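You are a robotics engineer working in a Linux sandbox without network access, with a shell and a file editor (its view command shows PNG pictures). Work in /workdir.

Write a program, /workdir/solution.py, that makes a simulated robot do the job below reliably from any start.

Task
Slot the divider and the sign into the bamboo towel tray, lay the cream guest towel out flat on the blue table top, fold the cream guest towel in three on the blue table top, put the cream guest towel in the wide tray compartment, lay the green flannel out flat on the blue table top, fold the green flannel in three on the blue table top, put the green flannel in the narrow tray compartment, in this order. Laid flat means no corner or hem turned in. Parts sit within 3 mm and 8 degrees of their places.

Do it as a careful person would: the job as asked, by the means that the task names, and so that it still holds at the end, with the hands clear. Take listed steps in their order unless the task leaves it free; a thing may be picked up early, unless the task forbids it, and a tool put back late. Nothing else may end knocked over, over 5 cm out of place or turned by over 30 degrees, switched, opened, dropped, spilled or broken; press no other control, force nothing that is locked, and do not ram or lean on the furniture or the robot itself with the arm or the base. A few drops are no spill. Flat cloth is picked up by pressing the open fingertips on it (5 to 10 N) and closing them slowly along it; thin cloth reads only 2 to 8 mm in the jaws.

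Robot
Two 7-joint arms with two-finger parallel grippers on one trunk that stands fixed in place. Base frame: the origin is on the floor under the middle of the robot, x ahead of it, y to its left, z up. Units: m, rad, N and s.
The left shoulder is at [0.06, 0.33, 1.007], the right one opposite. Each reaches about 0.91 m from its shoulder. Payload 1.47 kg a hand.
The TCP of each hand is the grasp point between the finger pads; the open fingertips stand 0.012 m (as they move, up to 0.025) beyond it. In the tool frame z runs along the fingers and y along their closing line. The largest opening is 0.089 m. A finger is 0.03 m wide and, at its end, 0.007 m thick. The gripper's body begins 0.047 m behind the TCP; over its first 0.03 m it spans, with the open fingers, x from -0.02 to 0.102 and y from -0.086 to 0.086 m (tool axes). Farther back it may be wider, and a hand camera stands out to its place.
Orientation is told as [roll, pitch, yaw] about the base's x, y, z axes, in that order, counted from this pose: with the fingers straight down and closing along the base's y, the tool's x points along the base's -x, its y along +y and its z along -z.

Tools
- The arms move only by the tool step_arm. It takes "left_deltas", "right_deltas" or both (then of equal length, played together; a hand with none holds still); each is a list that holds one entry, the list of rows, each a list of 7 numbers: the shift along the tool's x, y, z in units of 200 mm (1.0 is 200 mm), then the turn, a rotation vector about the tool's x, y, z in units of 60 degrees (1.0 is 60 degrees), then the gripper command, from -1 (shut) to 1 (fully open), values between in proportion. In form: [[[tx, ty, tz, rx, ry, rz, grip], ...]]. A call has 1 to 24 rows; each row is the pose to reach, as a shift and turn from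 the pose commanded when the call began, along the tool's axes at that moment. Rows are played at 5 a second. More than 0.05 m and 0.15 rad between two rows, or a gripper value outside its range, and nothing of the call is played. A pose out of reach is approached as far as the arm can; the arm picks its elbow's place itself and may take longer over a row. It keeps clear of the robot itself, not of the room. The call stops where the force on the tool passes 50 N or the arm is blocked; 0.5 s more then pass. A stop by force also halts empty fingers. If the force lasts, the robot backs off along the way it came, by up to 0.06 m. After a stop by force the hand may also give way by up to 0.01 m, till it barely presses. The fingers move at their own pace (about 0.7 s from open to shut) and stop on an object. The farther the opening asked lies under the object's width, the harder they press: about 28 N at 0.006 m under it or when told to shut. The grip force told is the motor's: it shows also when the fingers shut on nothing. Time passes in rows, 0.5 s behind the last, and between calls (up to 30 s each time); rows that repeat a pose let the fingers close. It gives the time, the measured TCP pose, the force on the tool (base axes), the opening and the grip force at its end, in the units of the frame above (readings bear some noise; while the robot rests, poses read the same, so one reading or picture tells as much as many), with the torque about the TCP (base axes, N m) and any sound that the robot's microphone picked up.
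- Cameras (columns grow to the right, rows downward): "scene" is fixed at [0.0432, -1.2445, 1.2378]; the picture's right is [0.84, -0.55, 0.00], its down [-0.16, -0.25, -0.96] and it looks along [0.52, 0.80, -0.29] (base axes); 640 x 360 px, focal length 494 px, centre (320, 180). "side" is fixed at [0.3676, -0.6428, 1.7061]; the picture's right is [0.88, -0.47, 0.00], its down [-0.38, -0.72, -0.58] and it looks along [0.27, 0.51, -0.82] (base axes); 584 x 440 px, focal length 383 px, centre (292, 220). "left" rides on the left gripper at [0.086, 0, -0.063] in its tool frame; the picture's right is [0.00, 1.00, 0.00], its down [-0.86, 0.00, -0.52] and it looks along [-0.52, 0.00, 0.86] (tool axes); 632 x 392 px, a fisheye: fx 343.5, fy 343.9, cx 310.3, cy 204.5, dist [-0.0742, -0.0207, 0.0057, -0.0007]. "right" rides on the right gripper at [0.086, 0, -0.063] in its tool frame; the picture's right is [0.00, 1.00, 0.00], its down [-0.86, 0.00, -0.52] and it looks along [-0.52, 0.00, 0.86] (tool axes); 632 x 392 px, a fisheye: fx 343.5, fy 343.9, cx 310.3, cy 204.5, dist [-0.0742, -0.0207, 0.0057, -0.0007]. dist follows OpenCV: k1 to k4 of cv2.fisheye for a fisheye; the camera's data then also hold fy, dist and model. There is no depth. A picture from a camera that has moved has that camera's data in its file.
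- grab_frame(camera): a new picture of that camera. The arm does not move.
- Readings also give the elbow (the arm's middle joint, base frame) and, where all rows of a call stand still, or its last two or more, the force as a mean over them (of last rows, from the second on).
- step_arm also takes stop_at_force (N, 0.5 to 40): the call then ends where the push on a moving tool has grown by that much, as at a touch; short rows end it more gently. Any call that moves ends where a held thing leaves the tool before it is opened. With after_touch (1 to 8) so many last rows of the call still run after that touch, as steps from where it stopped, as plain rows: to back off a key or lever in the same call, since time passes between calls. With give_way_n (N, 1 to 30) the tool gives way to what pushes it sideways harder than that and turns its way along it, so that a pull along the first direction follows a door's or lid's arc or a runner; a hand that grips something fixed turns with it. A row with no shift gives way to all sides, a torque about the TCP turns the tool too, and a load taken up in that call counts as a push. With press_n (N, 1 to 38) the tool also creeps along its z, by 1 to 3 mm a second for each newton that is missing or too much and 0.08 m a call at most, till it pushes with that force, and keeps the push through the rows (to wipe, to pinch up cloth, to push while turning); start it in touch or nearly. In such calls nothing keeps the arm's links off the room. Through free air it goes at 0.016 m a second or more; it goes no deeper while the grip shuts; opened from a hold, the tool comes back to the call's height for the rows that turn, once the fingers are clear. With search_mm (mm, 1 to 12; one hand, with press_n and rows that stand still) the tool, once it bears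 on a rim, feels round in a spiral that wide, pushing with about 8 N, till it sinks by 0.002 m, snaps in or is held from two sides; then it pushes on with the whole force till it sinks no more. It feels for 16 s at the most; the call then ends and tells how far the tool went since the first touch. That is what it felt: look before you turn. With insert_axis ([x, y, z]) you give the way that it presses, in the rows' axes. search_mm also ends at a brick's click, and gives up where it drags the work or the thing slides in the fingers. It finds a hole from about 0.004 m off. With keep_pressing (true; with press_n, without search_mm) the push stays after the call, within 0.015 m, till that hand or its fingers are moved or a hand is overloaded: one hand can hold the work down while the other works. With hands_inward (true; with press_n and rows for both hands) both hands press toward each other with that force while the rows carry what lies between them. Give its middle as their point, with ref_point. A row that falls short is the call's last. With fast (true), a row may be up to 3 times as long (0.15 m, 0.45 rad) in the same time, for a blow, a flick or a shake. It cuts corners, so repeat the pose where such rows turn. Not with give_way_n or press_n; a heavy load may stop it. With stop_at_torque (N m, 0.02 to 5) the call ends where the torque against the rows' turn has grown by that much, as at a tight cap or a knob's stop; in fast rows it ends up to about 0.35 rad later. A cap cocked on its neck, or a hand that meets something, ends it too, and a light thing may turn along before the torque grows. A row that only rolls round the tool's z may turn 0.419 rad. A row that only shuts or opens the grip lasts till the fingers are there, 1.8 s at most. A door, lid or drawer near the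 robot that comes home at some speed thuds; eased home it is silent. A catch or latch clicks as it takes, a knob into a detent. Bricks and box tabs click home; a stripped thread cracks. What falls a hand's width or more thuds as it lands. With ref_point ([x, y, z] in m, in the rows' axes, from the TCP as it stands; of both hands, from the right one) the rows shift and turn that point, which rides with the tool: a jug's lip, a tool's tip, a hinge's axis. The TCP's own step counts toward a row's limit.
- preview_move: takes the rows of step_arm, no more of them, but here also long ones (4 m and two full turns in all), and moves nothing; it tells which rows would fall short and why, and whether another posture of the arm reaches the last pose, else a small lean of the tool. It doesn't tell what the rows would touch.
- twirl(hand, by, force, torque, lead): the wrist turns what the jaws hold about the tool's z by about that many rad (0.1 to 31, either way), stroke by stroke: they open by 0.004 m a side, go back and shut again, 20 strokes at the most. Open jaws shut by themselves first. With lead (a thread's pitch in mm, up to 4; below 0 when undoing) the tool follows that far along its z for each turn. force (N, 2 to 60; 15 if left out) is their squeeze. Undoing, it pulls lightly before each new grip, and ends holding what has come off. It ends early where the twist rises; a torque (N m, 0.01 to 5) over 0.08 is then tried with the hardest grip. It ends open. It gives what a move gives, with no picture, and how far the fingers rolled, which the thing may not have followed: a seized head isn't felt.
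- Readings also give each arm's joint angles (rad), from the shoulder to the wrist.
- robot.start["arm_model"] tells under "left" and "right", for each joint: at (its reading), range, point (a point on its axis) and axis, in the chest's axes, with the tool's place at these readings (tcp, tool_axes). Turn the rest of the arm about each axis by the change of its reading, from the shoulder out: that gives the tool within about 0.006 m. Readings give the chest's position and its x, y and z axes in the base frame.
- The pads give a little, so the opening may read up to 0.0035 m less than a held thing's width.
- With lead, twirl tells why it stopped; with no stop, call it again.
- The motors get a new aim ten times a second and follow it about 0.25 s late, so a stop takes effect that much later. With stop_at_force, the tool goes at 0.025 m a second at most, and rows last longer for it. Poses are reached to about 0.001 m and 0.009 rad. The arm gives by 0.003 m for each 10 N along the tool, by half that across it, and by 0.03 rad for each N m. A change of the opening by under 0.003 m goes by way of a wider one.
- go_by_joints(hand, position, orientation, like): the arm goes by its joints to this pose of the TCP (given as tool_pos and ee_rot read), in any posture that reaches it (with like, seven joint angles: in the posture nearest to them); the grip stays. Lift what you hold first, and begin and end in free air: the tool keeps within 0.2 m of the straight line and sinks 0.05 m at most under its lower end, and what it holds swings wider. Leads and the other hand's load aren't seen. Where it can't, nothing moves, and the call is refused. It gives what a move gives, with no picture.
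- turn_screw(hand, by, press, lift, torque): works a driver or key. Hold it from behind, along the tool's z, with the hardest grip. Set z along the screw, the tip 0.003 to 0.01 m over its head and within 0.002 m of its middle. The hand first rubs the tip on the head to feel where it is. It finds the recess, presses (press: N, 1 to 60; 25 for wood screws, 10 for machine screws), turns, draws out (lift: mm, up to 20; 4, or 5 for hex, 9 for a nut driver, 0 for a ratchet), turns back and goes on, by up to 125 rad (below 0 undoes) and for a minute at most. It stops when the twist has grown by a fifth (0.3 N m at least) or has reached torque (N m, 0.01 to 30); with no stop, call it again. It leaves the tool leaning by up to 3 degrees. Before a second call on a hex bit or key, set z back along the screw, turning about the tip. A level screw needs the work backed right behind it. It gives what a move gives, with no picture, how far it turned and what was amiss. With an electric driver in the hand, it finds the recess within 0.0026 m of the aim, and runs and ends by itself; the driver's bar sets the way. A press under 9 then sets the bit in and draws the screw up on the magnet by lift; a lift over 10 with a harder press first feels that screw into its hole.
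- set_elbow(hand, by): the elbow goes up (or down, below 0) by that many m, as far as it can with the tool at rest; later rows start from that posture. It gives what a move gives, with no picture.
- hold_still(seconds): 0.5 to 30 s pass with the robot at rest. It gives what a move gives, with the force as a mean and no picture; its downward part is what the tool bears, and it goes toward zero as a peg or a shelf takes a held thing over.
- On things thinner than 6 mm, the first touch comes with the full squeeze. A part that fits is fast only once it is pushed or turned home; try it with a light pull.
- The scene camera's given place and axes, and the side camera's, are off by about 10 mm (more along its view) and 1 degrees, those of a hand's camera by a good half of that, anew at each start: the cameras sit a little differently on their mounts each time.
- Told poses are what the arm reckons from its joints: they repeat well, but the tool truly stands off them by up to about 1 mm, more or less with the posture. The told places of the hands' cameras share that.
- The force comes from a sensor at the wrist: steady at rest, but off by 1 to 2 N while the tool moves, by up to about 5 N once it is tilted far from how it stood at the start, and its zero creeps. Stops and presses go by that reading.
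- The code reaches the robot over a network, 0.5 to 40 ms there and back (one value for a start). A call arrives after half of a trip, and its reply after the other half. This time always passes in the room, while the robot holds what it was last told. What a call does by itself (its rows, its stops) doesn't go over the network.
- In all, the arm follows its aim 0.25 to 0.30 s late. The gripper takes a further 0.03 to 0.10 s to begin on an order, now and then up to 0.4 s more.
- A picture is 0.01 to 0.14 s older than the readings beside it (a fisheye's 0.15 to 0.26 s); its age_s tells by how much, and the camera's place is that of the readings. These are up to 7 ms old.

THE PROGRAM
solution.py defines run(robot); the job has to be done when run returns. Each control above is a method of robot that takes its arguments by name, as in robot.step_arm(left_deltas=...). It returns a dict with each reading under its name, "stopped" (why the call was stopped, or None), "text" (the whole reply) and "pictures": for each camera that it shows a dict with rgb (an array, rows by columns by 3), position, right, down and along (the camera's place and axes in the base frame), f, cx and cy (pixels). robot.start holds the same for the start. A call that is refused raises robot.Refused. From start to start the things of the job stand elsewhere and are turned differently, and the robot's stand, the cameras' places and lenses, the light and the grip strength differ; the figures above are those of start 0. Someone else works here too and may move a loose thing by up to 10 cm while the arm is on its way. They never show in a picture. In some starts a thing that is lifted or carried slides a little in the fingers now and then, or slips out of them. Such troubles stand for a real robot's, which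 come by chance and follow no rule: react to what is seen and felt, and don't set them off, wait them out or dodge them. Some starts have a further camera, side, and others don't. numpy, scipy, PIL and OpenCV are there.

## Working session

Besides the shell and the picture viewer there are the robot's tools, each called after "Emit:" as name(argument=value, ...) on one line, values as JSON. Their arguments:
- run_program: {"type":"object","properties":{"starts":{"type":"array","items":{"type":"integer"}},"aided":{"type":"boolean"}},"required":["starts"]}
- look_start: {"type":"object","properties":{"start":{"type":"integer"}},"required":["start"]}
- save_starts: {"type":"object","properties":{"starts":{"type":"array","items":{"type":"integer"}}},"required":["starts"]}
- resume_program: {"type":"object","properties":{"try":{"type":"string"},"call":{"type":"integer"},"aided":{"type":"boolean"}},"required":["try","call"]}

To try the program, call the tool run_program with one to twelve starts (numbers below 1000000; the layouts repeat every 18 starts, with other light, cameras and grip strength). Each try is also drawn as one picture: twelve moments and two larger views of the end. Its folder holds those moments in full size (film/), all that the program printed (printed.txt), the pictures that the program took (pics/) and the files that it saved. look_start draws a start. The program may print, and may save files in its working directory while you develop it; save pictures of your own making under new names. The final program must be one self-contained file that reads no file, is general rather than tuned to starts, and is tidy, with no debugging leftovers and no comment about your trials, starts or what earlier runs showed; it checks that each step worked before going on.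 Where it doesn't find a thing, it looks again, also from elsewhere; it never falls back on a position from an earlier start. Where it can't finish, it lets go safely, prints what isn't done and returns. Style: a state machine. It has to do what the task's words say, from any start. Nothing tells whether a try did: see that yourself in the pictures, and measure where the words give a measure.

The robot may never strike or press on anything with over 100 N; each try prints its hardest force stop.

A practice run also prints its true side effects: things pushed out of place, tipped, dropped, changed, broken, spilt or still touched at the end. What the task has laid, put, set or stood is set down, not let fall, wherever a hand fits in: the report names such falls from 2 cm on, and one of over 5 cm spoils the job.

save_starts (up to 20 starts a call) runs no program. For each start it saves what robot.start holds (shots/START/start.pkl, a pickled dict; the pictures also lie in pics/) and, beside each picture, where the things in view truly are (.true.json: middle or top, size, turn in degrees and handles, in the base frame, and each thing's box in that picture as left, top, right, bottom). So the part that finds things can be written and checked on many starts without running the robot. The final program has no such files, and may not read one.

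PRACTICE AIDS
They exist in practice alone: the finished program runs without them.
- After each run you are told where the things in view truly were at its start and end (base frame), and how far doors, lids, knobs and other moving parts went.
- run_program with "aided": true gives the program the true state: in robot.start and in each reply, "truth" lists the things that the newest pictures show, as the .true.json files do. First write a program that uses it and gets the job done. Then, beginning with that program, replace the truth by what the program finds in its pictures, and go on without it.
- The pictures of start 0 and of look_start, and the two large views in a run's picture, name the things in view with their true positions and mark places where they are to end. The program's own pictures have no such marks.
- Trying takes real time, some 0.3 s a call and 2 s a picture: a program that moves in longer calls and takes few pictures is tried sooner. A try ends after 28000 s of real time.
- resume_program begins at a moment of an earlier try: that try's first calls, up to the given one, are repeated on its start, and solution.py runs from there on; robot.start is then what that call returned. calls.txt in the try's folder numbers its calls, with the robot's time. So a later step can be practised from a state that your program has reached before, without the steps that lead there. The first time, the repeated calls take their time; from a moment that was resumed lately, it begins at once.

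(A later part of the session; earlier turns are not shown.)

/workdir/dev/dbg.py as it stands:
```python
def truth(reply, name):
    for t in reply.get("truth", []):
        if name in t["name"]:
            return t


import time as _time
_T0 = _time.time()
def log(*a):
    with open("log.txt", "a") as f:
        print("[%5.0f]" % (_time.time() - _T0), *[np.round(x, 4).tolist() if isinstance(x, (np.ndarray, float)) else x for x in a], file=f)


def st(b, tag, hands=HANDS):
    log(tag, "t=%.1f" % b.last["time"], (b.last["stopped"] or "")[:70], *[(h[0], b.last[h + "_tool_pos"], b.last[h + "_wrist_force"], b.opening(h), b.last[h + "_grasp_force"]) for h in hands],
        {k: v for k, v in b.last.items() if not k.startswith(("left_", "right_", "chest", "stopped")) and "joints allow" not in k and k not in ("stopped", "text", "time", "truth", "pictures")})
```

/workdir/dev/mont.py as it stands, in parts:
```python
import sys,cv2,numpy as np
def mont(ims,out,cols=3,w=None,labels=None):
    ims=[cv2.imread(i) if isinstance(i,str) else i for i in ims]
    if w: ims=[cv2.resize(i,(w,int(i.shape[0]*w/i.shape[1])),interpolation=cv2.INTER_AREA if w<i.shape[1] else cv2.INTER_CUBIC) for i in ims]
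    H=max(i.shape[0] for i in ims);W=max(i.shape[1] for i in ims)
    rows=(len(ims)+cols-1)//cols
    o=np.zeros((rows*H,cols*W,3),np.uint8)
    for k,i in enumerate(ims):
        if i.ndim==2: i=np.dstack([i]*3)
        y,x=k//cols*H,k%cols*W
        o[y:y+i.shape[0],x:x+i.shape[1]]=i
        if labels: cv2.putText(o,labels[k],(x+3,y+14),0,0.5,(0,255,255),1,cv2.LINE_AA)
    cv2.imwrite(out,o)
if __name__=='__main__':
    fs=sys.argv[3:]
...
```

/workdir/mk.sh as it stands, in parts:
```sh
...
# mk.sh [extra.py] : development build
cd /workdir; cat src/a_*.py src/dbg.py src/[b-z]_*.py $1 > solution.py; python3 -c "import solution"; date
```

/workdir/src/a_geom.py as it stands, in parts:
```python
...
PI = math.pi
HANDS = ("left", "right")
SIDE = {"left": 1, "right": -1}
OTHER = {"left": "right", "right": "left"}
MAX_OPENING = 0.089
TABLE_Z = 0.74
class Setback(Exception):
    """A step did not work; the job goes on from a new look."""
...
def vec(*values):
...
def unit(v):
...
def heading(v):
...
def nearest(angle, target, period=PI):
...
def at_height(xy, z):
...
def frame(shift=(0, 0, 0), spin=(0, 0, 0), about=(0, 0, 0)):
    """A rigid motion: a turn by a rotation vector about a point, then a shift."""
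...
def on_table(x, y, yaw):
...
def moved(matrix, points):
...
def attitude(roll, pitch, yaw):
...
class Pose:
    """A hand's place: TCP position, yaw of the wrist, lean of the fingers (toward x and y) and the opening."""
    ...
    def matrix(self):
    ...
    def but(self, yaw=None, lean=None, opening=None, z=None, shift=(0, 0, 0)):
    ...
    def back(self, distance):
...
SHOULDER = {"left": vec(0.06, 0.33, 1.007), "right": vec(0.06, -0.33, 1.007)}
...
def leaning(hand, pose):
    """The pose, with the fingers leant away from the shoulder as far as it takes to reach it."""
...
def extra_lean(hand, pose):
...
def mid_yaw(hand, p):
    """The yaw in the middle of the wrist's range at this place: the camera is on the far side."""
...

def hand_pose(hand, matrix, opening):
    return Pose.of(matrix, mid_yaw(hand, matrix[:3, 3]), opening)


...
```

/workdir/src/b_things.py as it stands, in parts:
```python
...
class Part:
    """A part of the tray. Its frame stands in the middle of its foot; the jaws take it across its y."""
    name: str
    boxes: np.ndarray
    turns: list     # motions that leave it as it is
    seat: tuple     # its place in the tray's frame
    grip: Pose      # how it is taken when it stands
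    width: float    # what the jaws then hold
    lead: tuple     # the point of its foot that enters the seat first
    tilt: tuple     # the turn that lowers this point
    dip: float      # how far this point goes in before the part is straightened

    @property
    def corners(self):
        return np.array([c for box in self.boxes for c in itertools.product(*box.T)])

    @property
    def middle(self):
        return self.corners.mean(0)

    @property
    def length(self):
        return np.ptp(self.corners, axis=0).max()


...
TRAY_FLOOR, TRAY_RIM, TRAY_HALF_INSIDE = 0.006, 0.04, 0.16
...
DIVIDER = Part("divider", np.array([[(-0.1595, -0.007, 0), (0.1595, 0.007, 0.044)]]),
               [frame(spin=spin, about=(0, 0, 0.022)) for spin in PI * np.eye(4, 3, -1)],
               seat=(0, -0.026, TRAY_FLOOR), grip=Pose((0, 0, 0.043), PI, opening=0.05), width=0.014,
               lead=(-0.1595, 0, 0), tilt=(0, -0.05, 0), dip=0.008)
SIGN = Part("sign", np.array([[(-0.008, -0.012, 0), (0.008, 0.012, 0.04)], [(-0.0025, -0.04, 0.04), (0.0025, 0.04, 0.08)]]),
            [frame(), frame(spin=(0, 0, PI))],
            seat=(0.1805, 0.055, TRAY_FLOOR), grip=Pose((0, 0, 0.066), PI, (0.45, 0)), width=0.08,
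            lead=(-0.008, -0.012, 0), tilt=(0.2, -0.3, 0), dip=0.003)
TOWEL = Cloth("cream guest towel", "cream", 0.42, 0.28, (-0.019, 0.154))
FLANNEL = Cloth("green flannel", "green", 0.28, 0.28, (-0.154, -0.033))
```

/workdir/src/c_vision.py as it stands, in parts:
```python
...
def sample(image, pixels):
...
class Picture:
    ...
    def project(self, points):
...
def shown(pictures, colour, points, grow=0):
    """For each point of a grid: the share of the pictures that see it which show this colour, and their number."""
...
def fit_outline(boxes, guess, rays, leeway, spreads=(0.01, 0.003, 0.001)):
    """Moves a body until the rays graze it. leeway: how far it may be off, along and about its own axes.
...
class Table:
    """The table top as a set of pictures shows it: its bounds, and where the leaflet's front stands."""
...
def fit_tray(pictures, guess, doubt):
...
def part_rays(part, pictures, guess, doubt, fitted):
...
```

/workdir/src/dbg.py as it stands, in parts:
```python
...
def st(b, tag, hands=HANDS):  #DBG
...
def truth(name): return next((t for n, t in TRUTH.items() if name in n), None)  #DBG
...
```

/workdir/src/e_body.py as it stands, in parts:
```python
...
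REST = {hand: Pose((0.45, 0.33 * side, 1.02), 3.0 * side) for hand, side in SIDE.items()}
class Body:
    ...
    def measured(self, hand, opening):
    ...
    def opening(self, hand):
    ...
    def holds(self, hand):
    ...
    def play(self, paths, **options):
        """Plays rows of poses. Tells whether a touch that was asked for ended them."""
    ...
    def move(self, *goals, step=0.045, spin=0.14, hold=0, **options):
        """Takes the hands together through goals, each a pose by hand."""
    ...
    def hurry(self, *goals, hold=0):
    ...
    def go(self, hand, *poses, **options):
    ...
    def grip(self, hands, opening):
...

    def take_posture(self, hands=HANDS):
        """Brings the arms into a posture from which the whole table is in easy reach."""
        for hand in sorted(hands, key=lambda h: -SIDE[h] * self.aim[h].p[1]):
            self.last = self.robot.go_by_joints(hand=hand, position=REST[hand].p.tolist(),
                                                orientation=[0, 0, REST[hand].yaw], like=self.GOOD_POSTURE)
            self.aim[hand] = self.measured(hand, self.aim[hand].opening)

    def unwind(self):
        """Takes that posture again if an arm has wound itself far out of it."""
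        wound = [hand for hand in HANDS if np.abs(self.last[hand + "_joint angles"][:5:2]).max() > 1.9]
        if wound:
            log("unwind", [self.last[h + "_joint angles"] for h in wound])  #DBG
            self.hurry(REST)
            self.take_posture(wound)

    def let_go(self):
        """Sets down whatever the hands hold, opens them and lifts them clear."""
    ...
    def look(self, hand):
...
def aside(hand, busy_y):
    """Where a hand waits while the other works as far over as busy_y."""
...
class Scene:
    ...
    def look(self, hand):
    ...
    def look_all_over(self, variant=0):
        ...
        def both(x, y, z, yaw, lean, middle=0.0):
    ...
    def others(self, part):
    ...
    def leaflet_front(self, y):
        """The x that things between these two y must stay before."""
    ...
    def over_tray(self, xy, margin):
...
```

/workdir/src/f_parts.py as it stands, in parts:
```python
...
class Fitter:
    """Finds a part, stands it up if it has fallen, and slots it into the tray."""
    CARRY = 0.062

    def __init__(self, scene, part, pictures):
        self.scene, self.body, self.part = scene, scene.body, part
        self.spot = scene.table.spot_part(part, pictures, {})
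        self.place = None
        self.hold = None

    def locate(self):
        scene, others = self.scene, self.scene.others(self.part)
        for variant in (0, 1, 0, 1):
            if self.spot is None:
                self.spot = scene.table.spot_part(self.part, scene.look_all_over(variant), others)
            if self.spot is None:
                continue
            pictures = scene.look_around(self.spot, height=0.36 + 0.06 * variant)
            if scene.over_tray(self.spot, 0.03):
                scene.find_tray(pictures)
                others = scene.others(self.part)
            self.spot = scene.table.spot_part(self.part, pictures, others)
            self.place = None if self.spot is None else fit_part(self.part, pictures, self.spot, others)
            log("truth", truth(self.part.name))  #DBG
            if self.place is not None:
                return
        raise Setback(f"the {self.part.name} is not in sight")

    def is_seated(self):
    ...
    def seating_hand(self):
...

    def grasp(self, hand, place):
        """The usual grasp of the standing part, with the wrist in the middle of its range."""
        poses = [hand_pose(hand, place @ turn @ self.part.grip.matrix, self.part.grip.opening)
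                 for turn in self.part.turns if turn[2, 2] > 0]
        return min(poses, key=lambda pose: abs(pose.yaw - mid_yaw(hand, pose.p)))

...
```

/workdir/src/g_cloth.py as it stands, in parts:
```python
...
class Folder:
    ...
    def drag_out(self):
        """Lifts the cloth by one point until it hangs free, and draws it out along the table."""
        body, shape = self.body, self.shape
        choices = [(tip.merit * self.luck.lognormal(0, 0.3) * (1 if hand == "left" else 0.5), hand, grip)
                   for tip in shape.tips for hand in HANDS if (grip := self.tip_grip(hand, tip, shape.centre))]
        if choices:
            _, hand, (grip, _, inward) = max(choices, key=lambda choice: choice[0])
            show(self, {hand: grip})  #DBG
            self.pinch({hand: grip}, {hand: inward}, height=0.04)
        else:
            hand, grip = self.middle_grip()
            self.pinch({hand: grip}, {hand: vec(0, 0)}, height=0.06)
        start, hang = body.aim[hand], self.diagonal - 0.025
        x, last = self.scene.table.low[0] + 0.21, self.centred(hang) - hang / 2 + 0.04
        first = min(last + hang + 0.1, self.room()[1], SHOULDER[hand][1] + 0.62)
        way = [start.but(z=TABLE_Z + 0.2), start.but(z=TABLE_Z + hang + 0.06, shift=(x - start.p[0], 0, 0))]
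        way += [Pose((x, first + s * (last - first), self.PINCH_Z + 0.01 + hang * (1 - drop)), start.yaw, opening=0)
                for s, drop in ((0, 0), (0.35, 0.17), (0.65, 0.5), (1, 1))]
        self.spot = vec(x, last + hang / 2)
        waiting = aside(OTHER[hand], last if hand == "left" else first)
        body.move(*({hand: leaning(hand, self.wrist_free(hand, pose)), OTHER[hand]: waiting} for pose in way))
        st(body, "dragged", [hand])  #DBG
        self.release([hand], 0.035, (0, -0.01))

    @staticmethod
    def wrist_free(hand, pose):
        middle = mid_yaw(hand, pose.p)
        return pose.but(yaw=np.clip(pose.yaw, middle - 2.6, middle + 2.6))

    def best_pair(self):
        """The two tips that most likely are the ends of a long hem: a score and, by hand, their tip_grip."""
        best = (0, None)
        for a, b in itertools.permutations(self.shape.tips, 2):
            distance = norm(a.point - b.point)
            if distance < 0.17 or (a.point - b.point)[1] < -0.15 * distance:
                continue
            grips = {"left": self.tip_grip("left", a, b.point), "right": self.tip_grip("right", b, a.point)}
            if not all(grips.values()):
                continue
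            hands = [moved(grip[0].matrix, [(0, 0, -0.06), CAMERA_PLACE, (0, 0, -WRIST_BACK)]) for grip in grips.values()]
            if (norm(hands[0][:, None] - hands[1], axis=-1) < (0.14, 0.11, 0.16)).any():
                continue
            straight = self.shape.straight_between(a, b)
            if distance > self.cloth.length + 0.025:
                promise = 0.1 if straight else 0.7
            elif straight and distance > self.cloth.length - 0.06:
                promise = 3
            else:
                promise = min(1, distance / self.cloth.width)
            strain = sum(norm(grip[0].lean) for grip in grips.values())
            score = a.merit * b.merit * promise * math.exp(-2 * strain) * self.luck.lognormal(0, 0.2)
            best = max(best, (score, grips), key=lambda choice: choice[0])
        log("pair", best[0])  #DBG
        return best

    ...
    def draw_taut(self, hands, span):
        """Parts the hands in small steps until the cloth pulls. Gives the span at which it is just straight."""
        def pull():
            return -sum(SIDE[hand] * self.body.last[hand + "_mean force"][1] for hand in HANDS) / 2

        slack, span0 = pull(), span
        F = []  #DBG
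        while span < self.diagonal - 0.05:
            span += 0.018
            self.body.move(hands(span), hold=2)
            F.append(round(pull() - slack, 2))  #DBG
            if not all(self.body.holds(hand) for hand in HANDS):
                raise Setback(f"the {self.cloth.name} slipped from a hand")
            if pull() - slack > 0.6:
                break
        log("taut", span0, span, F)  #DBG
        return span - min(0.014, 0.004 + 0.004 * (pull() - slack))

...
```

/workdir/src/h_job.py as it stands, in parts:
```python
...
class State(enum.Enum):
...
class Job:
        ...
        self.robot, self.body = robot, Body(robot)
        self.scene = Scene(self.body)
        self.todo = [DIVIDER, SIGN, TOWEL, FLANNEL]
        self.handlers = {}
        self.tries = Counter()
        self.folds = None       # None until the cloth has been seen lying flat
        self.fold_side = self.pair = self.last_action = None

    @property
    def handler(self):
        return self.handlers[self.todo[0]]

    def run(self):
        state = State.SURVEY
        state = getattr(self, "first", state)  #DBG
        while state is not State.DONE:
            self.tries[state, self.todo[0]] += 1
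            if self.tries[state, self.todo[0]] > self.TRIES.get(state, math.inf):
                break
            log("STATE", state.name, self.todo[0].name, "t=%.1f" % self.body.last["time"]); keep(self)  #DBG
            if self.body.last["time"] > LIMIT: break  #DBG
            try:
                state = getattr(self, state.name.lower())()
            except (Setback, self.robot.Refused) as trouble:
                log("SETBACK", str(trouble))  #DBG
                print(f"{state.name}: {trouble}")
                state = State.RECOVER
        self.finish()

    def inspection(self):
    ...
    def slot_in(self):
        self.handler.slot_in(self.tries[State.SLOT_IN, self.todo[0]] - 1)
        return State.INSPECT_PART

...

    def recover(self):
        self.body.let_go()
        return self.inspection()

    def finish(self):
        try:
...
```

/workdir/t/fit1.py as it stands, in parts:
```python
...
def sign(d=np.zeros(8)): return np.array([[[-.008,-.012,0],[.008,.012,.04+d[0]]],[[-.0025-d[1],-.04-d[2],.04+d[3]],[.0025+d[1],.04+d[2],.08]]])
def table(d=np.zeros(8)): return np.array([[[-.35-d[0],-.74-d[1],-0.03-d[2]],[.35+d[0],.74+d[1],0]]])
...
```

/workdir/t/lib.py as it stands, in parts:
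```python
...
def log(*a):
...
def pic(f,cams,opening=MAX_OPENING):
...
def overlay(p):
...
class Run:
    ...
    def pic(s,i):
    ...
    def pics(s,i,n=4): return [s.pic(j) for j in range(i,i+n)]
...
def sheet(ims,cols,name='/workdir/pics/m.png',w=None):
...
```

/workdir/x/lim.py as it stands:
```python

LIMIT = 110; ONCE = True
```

View /workdir/pics/m.png

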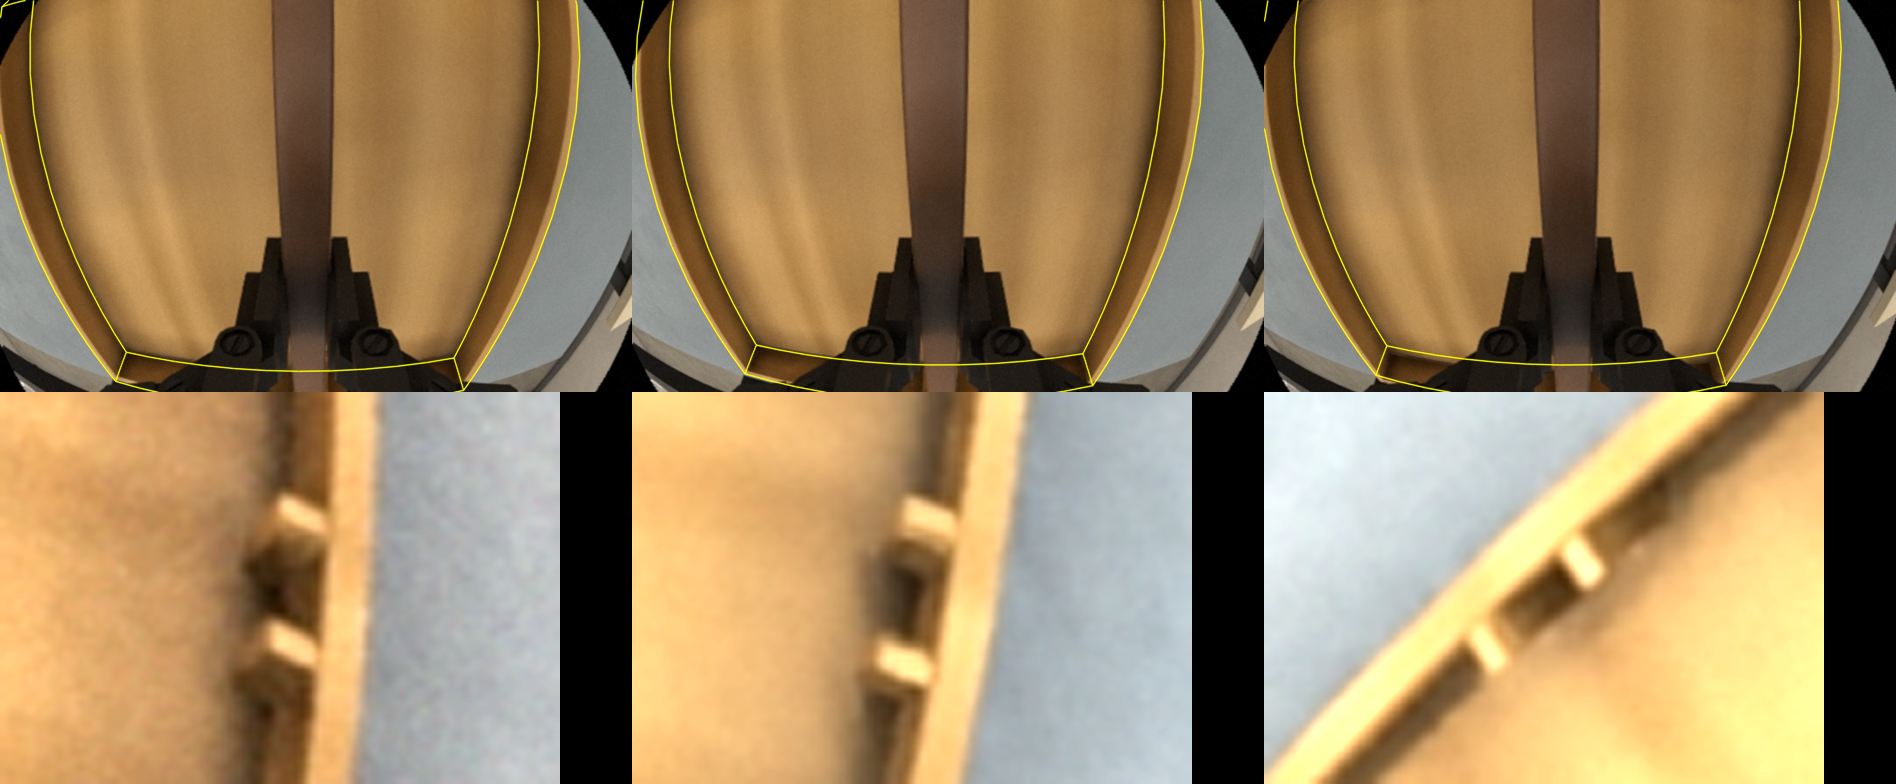

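```bash
cd /workdir && cat > t/a5.py <<'E'
exec(open('/workdir/t/lib.py').read())
ims=[]
for s in (0,1,2,3,4,6,7,8,9,11,12,13):
    r=Run(f'010_start{s}'); sh=r.k['shots']; held=[i for i,x in enumerate(sh) if x[1]<0.02]
    if not held: continue
    p=r.pic(held[0]); guess=p.tool@inv(DIVIDER.grip.matrix)
    rays=part_rays(DIVIDER,[p],guess,.015,{})
    h,a=fit_outline(DIVIDER.boxes,guess,rays,vec(0.004, 0.003, 0.005, 0.01, 0.03, 0.02), (0.004, 0.001, 0.0002)); d=inv(guess)@h
    print(s,len(rays),(d[:3,3]*1000).round(1),(cv2.Rodrigues(d[:3,:3])[0].ravel()*1000).round(1),[l[8:130] for l in open(r.dir+'/log.txt') if 'mounts' in l][0].strip())
    if s in (9,7,3):
        im=p.rgb[...,::-1].copy()
        for uv in p.project(rays[:,0]+rays[:,1]): im[int(uv[1]),int(uv[0])]=(0,255,0)
        ims+=[im,overlay(p)]
sheet(ims[::2]+ims[1::2],3)
E
python3 t/a5.py
```

```text
0 430 [-0.1  0.3 -0.8] [-0.1  4.8 -0.6] mounts 2019 [[[-3.9625, 3.348, 4.5269], [3.5007, -0.1951, -4.4241]], [[1.2199, 7.8862, -7.4277], [14.384, -0.4744, 7.8532]
1 438 [ 0.2 -0.9 -1. ] [ 0.3 -7.   0.1] mounts 2125 [[[1.2062, 3.3279, -4.2544], [-11.4818, 5.9921, -3.6338]], [[-5.1122, 5.3106, 2.395], [2.1743, -6.5533, 2.8588
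2 489 [ 0.1 -1.1  3.6] [ 0.3 -5.8 -2.3] mounts 1672 [[[1.1582, 4.2785, -11.9248], [-2.9885, -1.1691, 6.7561]], [[3.883, -3.3079, -1.0421], [3.5872, -2.0667, -6.02
3 456 [-1.4 -0.7 -6.1] [ 0.1 53.5  1.5] mounts 2168 [[[-2.7313, -0.2234, -1.9421], [4.5522, 1.8075, -6.1451]], [[2.6444, 2.4853, -3.9447], [8.1099, 1.6117, -3.081
6 468 [ 0.  -1.3 -0.9] [ 0.3 -0.6  0.5] mounts 1813 [[[6.8938, 1.7362, -2.6524], [-1.4778, 4.4621, -7.9866]], [[3.5467, -0.5614, -3.6281], [-1.8782, 5.8407, -5.48
7 490 [ 0.  -0.5 -2.4] [ 0.1 -2.  -0.6] mounts 2850 [[[-1.917, -2.0934, -12.2384], [-10.3826, 6.4433, 3.1256]], [[2.1539, -4.3984, -4.3088], [-2.134, 7.917, 4.194
8 457 [ 0.  -0.8 -0.2] [ 0.2 -0.7 -0.5] mounts 1844 [[[-2.5298, 2.1708, 6.287], [-1.729, -3.8953, -2.0569]], [[6.0618, 1.8359, -1.498], [3.1197, 8.6375, -3.3153]]
9 489 [ 0.2 -3.1 -7.2] [-8.2 -8.4  1.7] mounts 1848 [[[3.2921, -0.4485, -3.8479], [-7.8085, 1.3756, -7.0804]], [[-7.0692, -3.3781, -3.0931], [2.4663, 2.8967, 6.10
11 474 [ 0.1 -0.2 -1. ] [ 0.1 -2.7 -2.3] mounts 2829 [[[-0.475, 4.9196, 8.9342], [5.2489, -6.1201, -6.5906]], [[-4.9244, 0.3691, 8.2092], [5.0487, 10.7006, 10.2263
12 474 [-0.   0.2 -0.9] [-0.   0.1  0.4] mounts 1961 [[[5.3159, 5.9524, -5.65], [-6.4209, 3.0807, 9.8154]], [[-7.1403, -1.6302, 3.4464], [-7.954, 10.0818, -8.7119]
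13 446 [ 0.1 -1.   2.4] [ 0.2 -3.4  3.2] mounts 2582 [[[-0.6138, 5.6858, -9.5601], [-2.184, 4.8129, -2.1197]], [[0.4182, 3.9723, 1.7651], [0.7433, -8.5324, -0.9128
```

View /workdir/pics/m.png

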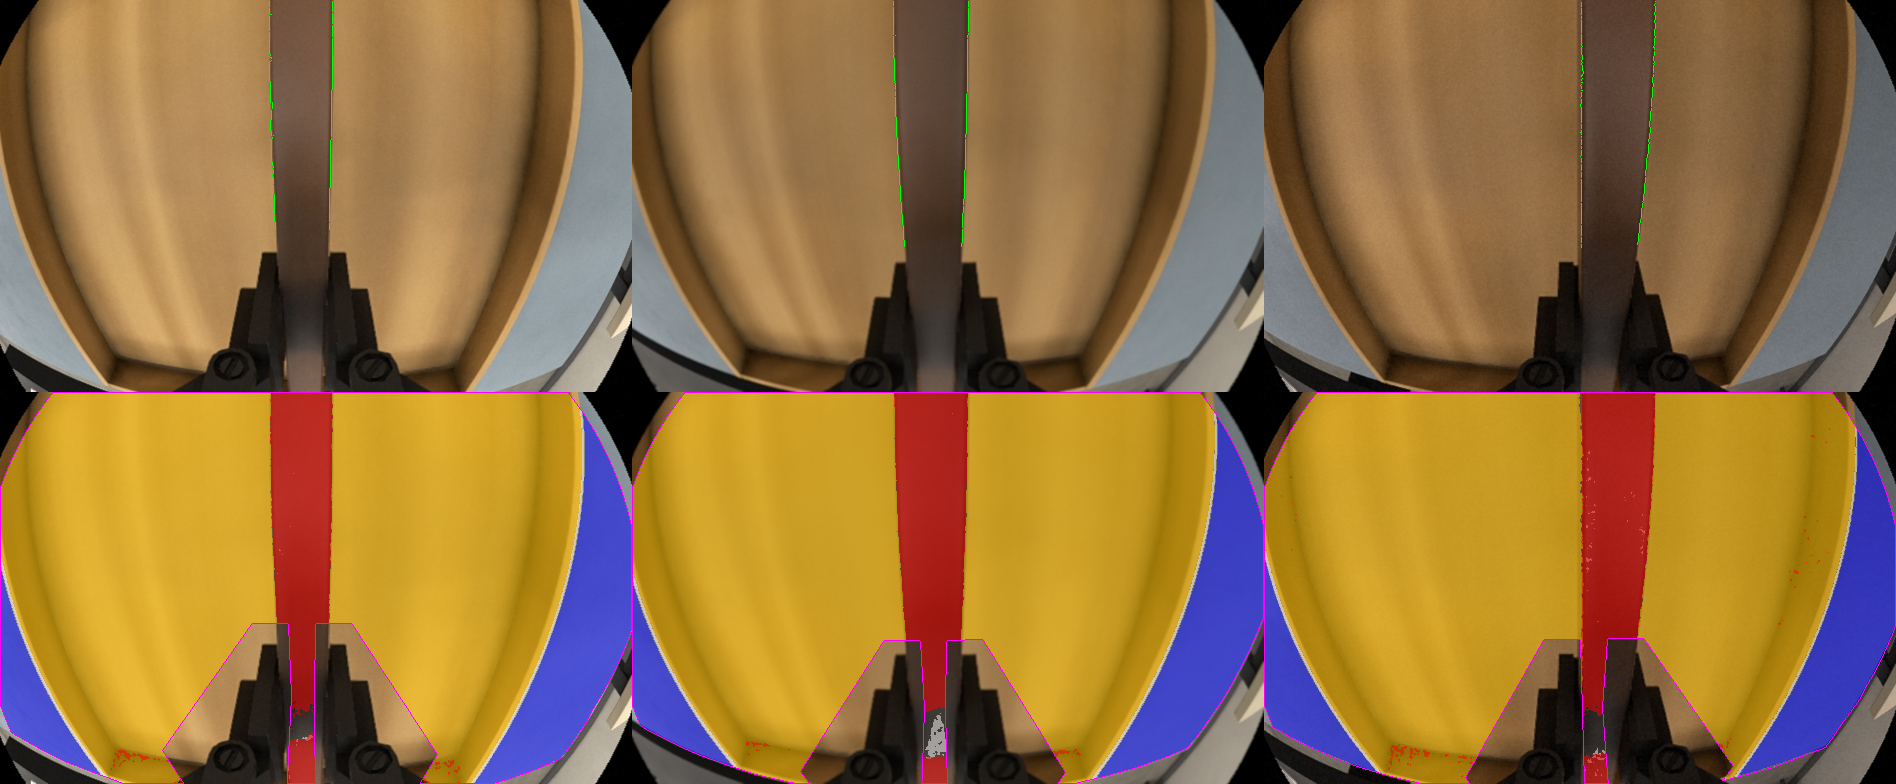

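```bash
cd /workdir && cat > t/a6.py <<'E'
exec(open('/workdir/t/lib.py').read())
ims=[]
for s in (0,1,2,3,4,6,7,8,9,11,12,13):
    r=Run(f'010_start{s}'); ps=r.pics(0,12)
    for k,h in enumerate(HANDS):
        q=ps[k::2]; mx=np.max([p.rgb for p in q],0); p=q[0]
        # plane x=+0.0075 in tool
        Y,Z=np.meshgrid(np.arange(-.075,.075,.00025),np.arange(.03,-.02,-.00025))
        im=sample(mx,p.project(moved(p.tool,np.dstack([0*Y+.0,Y,Z])))).astype(np.uint8)[...,::-1].copy()
        for y in (-.0445,.0445): im[:,int((y+.075)/.00025)]=(0,0,255)
        im[int((.03-.018)/.00025)]=(0,0,255)
        im=np.hstack([im[:,60:180],im[:,-180:-60]]); cv2.putText(im,f'{s}{h[0]}',(100,190),0,.6,(0,255,255),2); ims.append(im)
sheet(ims,8)
E
python3 t/a6.py; cat runs/010_start9/pics/010_right.json
```

```text
cat: runs/010_start9/pics/010_right.json: No such file or directory
```

View /workdir/pics/m.png

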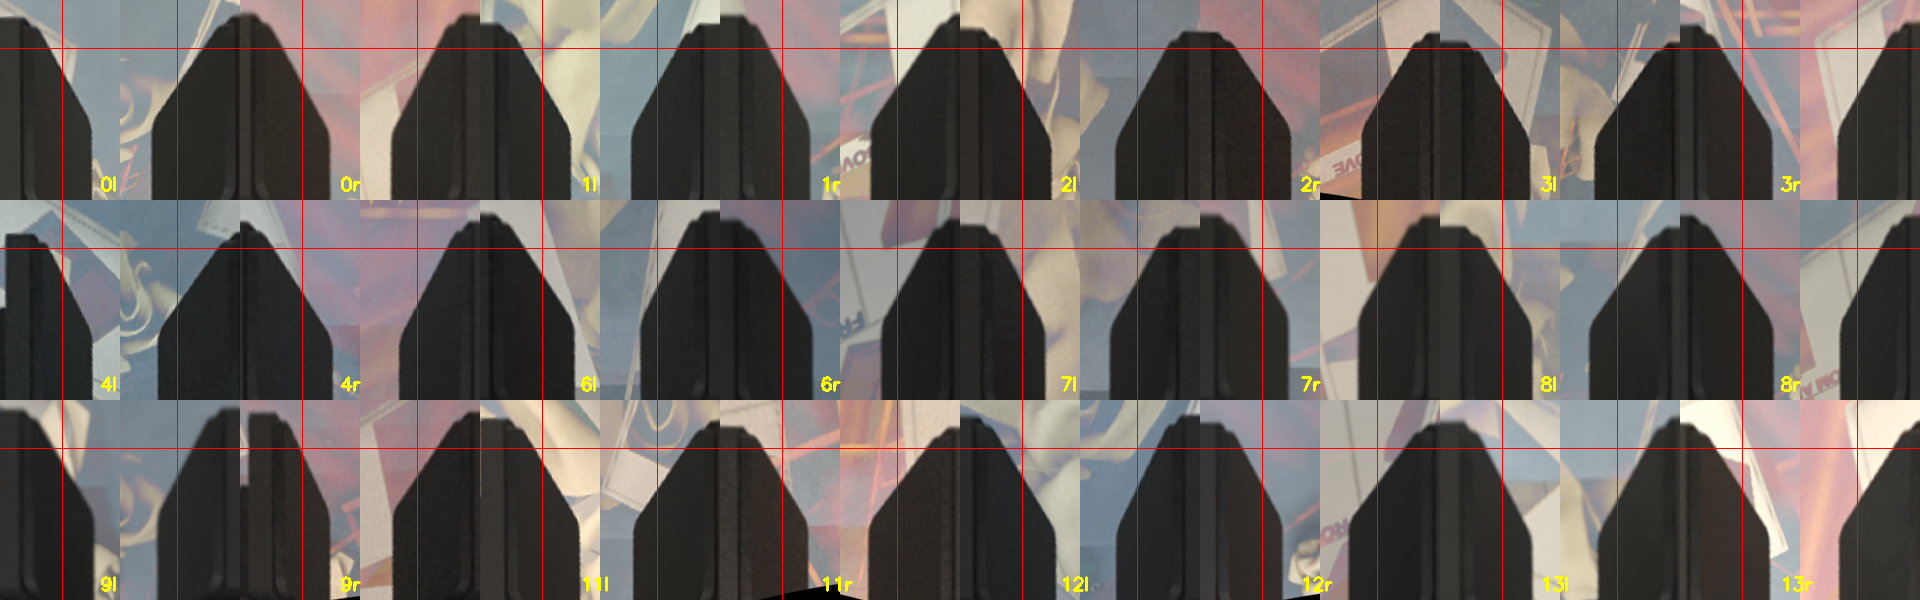

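```bash
cd /workdir && python3 - <<'E'
p='src/b_things.py'; s=open(p).read()
old=s[s.index("    grip: Pose      #"):s.index("    @property\n    def corners")]
s=s.replace(old,'''    grip: Pose      # how it is taken when it stands
    width: float    # what the jaws then hold
    handover: tuple  # how the left hand takes it when it lies, and how the other hand takes it over
    hover: float    # the height over the rim from which the camera sees its seat well
    lead: tuple     # the point of its foot that enters the seat first
    tilt: tuple     # the turn that lowers this point
    dip: float      # how far this point goes in before the part is straightened
    weave: float    # how far it feels to either side on its way in

''')
old=s[s.index("               seat=(0, -0.026"):s.index("SIGN = Part")]
s=s.replace(old,'''               seat=(0, -0.026, TRAY_FLOOR), grip=Pose((0, 0, 0.04), PI, opening=0.05), width=0.014,
               handover=(Pose((0.035, 0.0205, 0.022), PI, (0, -PI / 2), 0.07), Pose((-0.12, 0, 0.035), PI, opening=0.045)),
               hover=0.09, lead=(-0.1595, 0, 0), tilt=(0, -0.08, 0), dip=0.012, weave=0.004)
''')
old=s[s.index("            lead=(-0.008, -0.012, 0)"):s.index("TOWEL = Cloth")]
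s=s.replace(old,'''            handover=(Pose((0.0195, 0, 0.016), PI, (-PI / 2, 0), 0.05), Pose((0, 0, 0.066), PI, (0.45, 0))),
            hover=0.012, lead=(-0.008, -0.012, 0), tilt=(0.2, -0.3, 0), dip=0.006, weave=0)
''')
open(p,'w').write(s)

p='src/e_body.py'; s=open(p).read()
old=s[s.index("    def take_posture(self"):s.index("    def unwind(self")]
s=s.replace(old,'''    def swing(self, hand, pose):
        """Goes to a pose by the joints, into a posture from which the whole table is in easy reach."""
        angles = Rotation.from_matrix(pose.matrix[:3, :3] @ attitude(0, 0, 0)).as_euler("xyz")
        self.last = self.robot.go_by_joints(hand=hand, position=pose.p.tolist(), orientation=angles.tolist(), like=self.GOOD_POSTURE)
        self.aim[hand] = self.measured(hand, self.aim[hand].opening)

    def take_posture(self, hands=HANDS):
        for hand in sorted(hands, key=lambda h: -SIDE[h] * self.aim[h].p[1]):
            self.swing(hand, REST[hand])

''')
open(p,'w').write(s)

p='src/f_parts.py'; s=open(p).read()
i=s.index("    def grasp(self, hand, place):")
head=s[:i].replace('''    CARRY = 0.062
''','').replace('''        self.place = None
        self.hold = None
''','''        self.place = None       # where it rests, or where it is to go back to
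        self.hold = {}          # by hand: the hand's pose in the part's frame
''')
tail='''    def grasp(self, hand, grip):
        """The hand's pose for a grip of the part as it rests: from above, with the wrist in the middle of its range."""
        poses = [hand_pose(hand, self.place @ turn @ grip.matrix, grip.opening) for turn in self.part.turns]
        return wrist_free(hand, min(poses, key=lambda pose: 5 * pose.pointing[2] + abs(pose.yaw - mid_yaw(hand, pose.p))))

    def picking_hand(self):
        seating = self.seating_hand()
        strain = {hand: extra_lean(hand, self.grasp(hand, self.part.grip)) for hand in HANDS}
        return seating if strain[seating] * self.part.width < 0.004 else min(HANDS, key=strain.get)

    def settled(self, place):
        """The place, put square on the table if that is where the part stands."""
        standing = place[2, 2] > 0.985 and place[2, 3] < TABLE_Z + 0.01 and not self.scene.over_tray(place[:2, 3], 0)
        return on_table(*moved(place, self.part.middle)[:2], heading(place[:2, 0])) if standing else place

    def pick(self, hand, grip):
        """Takes the part after a last look from close by, since it may have been moved."""
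        body, part = self.body, self.part
        grasp = self.grasp(hand, grip)
        hover = leaning(hand, leaning(hand, grasp).back(0.07 + 0.4 * (part.length - 0.08)))
        body.hurry({hand: hover, OTHER[hand]: aside(OTHER[hand], grasp.p[1])}, hold=1)
        rays = part_rays(part, [self.scene.look(hand)], self.place, 0.015, self.scene.others(part))
        up = abs(self.place[2, :3])
        leeway = np.r_[0.003 * (1.2 - up) * (np.ptp(part.corners, axis=0) < 0.1), 0.03 * up]
        seen, agreement = fit_outline(part.boxes, self.place, rays, leeway, (0.003, 0.001))
        log("hover", hand, len(rays), agreement, (seen - self.place)[:3, 3], heading((inv(self.place) @ seen)[:2, 0]), grasp.yaw, leaning(hand, grasp).lean)  #DBG
        if agreement < 0.55 or norm((seen - self.place)[:3, 3]) > 0.012:
            raise Setback(f"the {part.name} is no longer where it was")
        self.place = seen
        square = self.grasp(hand, grip)
        square = square.but(z=max(square.p[2], TABLE_Z + 0.027), yaw=nearest(square.yaw, grasp.yaw))
        grasp = leaning(hand, square)
        if body.go(hand, grasp.back(0.03)) or body.go(hand, grasp, step=0.005, stop_at_force=6):
            raise Setback(f"the fingers met something on their way to the {part.name}")
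        pointing = grasp.pointing @ square.matrix[:3, :3]
        jaws = square.matrix @ frame(spin=(0, math.atan2(pointing[0], pointing[2]), 0))
        self.place = min((seen @ turn for turn in part.turns), key=lambda place: norm(place @ grip.matrix - jaws))
        self.close(hand, inv(self.place) @ jaws)

    def close(self, hand, hold):
        self.body.grip([hand], 0)
        st(self.body, "closed", [hand])  #DBG
        widths = np.ptp(self.part.boxes[..., abs(hold[:3, 1]).argmax()], axis=1)
        if abs(widths - self.body.opening(hand)).min() > 0.005:
            self.release(hand)
            raise Setback(f"the {self.part.name} is not properly in the jaws")
        self.hold[hand] = hold

    def release(self, hand):
        self.hold.pop(hand, None)
        self.body.grip([hand], min(MAX_OPENING, self.body.opening(hand) + 0.022))
        self.body.go(hand, leaning(hand, self.body.aim[hand].back(0.08)))

    def holding_at(self, hand, place):
        return hand_pose(hand, place @ self.hold[hand], 0)

    def carry(self, hand, place):
        """Lifts the part, turns it where it is clear of the leaflet, and brings it over the place."""
        start, end = self.body.aim[hand], self.holding_at(hand, place)
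        z = max(start.p[2], TABLE_Z + 0.135)
        x = min(start.p[0], self.scene.leaflet_front(start.p[1]) - self.part.length / 2 - 0.03)
        turning = start.but(z=z, shift=(x - start.p[0], 0, 0))
        way = [start.but(z=z), turning, turning.but(yaw=end.yaw, lean=end.lean), end.but(z=z), end]
        self.spot = None
        self.body.go(hand, *(leaning(hand, pose) for pose in way), hold=1)
        self.spot = place[:2, 3]

    def set_down(self, hand):
        self.carry(hand, frame((0, 0, 0.02)) @ self.place)
        self.body.go(hand, *(self.holding_at(hand, frame((0, 0, z)) @ self.place) for z in (0.018, -0.008)), step=0.002, stop_at_force=4)
        self.release(hand)

    def put_back(self):
        for hand in list(self.hold):
            try:
                if self.body.holds(hand):
                    self.set_down(hand)
            finally:
                self.hold.pop(hand, None)

    def free_place(self, hand):
        """A bare place where this hand can stand the part for the hand that seats it."""
        scene, cells = self.scene, self.scene.table.cells
        bare = shown(scene.look_all_over(), "table", at_height(cells, TABLE_Z))[0] > 0.2
        own = moved(inv(self.place), at_height(cells, moved(self.place, self.part.middle)[2])) - self.part.middle
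        bare |= (abs(own) < np.ptp(self.part.corners, axis=0) / 2 + 0.025).all(-1) & ~scene.over_tray(cells, 0)
        room = ndimage.minimum_filter1d(ndimage.distance_transform_edt(np.pad(bare, 1))[1:-1, 1:-1] * Table.CELL,
                                        int(np.ptp(self.part.corners[:, 0]) / Table.CELL), axis=0)
        reach = np.maximum(*(norm(cells - SHOULDER[h][:2], axis=-1) for h in (hand, self.seating_hand())))
        score = 8 * np.minimum(room, 0.07 + self.part.width / 2) - np.maximum(reach, 0.64) - 0.1 * norm(cells - (0.55, 0), axis=-1)
        return on_table(*cells.reshape(-1, 2)[score.argmax()], 0)

    def bring(self):
        """Stands the part where the hand that seats it can take it well."""
        hand = self.picking_hand()
        place = self.free_place(hand)
        self.pick(hand, self.part.grip)
        self.place = place
        self.set_down(hand)

    def stand_up(self):
        """One hand takes the lying part and offers it to the other, which stands it on the table."""
        body, (flat, upright) = self.body, self.part.handover
        giver = min(HANDS, key=lambda hand: norm(self.spot - SHOULDER[hand][:2]))
        taker, side = OTHER[giver], SIDE[giver]
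        place = self.free_place(taker)
        self.pick(giver, Pose(flat.p * (1, side, 1), flat.yaw, flat.lean * (1, side), flat.opening))
        pointing = self.hold[giver][:3, 2]
        y, z = side * unit(upright.pointing - pointing), -unit(upright.pointing + pointing)
        offered = frame((self.scene.table.low[0] / 2 + 0.38, 0, TABLE_Z + 0.14))
        offered[:3, :3] = np.cross(y, z), y, z
        self.spot = None
        lifted = body.aim[giver].but(z=TABLE_Z + 0.2)
        body.go(giver, leaning(giver, lifted))
        body.move({giver: wrist_free(giver, Pose((offered[0, 3], side * 0.1, TABLE_Z + 0.2), lifted.yaw, opening=0)), taker: aside(taker, 0.1 * -side)})
        offer, take = self.holding_at(giver, offered), hand_pose(taker, offered @ upright.matrix, upright.opening)
        body.move({giver: offer, taker: take.back(0.16)}, {giver: offer, taker: take.back(0.06)}, hold=1)
        st(body, "offered"); log(body.last["left_joint angles"], body.last["right_joint angles"]); snap(body)  #DBG
        if body.go(taker, take, step=0.005, stop_at_force=6):
            raise Setback(f"the fingers met the {self.part.name} too early")
        self.close(taker, upright.matrix)
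        snap(body)  #DBG
        self.place = place
        self.release(giver)
        body.go(giver, body.aim[giver].back(0.06), aside(giver, place[1, 3]))
        self.set_down(taker)

    def slot_in(self):
        hand = self.seating_hand()
        self.pick(hand, self.part.grip)
        self.carry(hand, self.scene.tray @ self.over_seat(self.part.hover))
        for slack in (0.0035, 0.006):
            tray = self.line_up(hand)
            if self.enter(hand, tray, slack):
                return self.release(hand)
            above = self.holding_at(hand, tray @ self.over_seat(self.part.hover))
            self.body.go(hand, leaning(hand, self.body.aim[hand].but(z=above.p[2])), step=0.01, hold=1)
        raise Setback(f"the {self.part.name} did not go into its seat")

    def over_seat(self, height):
        return frame((*self.part.seat[:2], TRAY_RIM + height))

    def line_up(self, hand):
        """Holds the part over its seat, by pictures that show both. Gives the tray's place as they show it."""
        body, part, tray = self.body, self.part, self.scene.tray
        for _ in range(3):
            picture, tool = self.scene.look(hand), body.measured(hand, 0).matrix
            fits = (fit_tray([picture], tray, doubt) for doubt in (0.012, 0.04, 0.13))
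            before, tray = tray, next((fit for fit in fits if fit is not None), None)
            guess = tool @ inv(self.hold[hand])
            rays = part_rays(part, [picture], guess, 0.015, self.scene.others(part))
            held, agreement = fit_outline(part.boxes, guess, rays, vec(0.004, 0.003, 0.005, 0.01, 0.03, 0.02), (0.004, 0.001, 0.0002))
            if tray is None or agreement < 0.5 or not body.holds(hand):
                raise Setback(f"the {part.name} and its seat are not both in sight")
            self.hold[hand] = inv(held) @ tool
            self.scene.tray = on_table(*tray[:2, 3], heading(tray[:2, 0]))
            log("line", (inv(guess) @ held)[:3, 3], cv2.Rodrigues((inv(guess) @ held)[:3, :3])[0].ravel(), agreement, "seen", moved(held, part.middle), "tray z", tray[2, 3], truth(part.name))  #DBG
            if norm((tray - before)[:2, 3]) < 0.015:
                break
            body.go(hand, leaning(hand, self.holding_at(hand, tray @ self.over_seat(part.hover))), step=0.02, hold=1)
        return tray

    def enter(self, hand, tray, slack):
        """Dips one end of the tilted part into the seat, leans it on that side, straightens it and pushes it home."""
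        body, part = self.body, self.part
        share = np.linspace(0, 1, 25)[1:]
        weaving = list(zip(share, part.weave * np.sin(10 * PI * share)))

        def pose(sweep, depth, tilt, sideways=0.0, yaw=0.0):
            turn = frame(sweep * np.sign(part.lead) + (0, sideways, 0), tilt * vec(*part.tilt) + (0, 0, yaw), about=part.lead)
            return self.holding_at(hand, tray @ self.over_seat(-depth) @ turn)

        body.go(hand, pose(-slack, -0.008, 1), step=0.02, spin=0.1)
        depth = part.dip
        if body.play({hand: [pose(-slack, s * (depth + 0.006) - 0.006, 1, w) for s, w in weaving]}, stop_at_force=4):
            depth = pose(-slack, 0, 1).p[2] - body.aim[hand].p[2] - 0.0005
        st(body, "dipped %.4f" % depth, [hand])  #DBG
        if depth < 0:
            return False
        body.go(hand, pose(-slack, depth, 1), pose(slack - 0.001, depth, 1), step=0.002)
        body.play({hand: [pose(slack - 0.001 + 0.002 * s, depth, 1 - s, yaw=1.2 * w / part.length) for s, w in weaving]})
        st(body, "straight", [hand])  #DBG
        home = TRAY_RIM - TRAY_FLOOR
        body.go(hand, pose(slack + 0.001, home + 0.006, 0), step=0.003, stop_at_force=7)
        st(body, "home %.4f" % (body.aim[hand].p[2] - pose(0, home, 0).p[2]), [hand])  #DBG
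        return body.aim[hand].p[2] - pose(0, home, 0).p[2] < 0.013


'''
head=head.replace('''            if self.place is not None:
                return
''','''            if self.place is not None:
                self.place = self.settled(self.place)
                return
''')
open(p,'w').write(head+tail)

p='src/a_geom.py'; s=open(p).read()
s=s.replace('''def hand_pose(hand''','''def wrist_free(hand, pose):
    """The pose, turned back if need be from the end of the wrist's range."""
    middle = mid_yaw(hand, pose.p)
    return pose.but(yaw=np.clip(pose.yaw, middle - 2.8, middle + 2.8))


def hand_pose(hand''')
open(p,'w').write(s)
p='src/g_cloth.py'; s=open(p).read()
old=s[s.index("    @staticmethod\n    def wrist_free"):s.index("    def best_pair")]
s=s.replace(old,'').replace('self.wrist_free','wrist_free').replace("slack, span0 = pull(), span\n        F = []  #DBG","slack = pull()\n        F = []; span0 = span  #DBG")
open(p,'w').write(s)
p='src/h_job.py'; s=open(p).read()
s=s.replace("self.handler.slot_in(self.tries[State.SLOT_IN, self.todo[0]] - 1)","self.handler.slot_in()")
s=s.replace('''    def recover(self):
        self.body.let_go()
''','''    def recover(self):
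        if self.inspection() is State.INSPECT_PART:
            self.handler.put_back()
        self.body.let_go()
''')
s=s.replace('''            if self.body.last["time"] > LIMIT: break  #DBG''','''            if self.body.last["time"] > LIMIT or state.name == UNTIL: break  #DBG''')
open(p,'w').write(s)
open('src/dbg.py','a').write('''UNTIL = None  #DBG
def snap(b): b.robot.grab_frame(camera="scene")  #DBG
''')
E
printf '\nLIMIT = 200; UNTIL = "MAKE_ROOM"\n' > x/lim.py; ./mk.sh x/lim.py
```

```text
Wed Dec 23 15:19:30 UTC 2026
```

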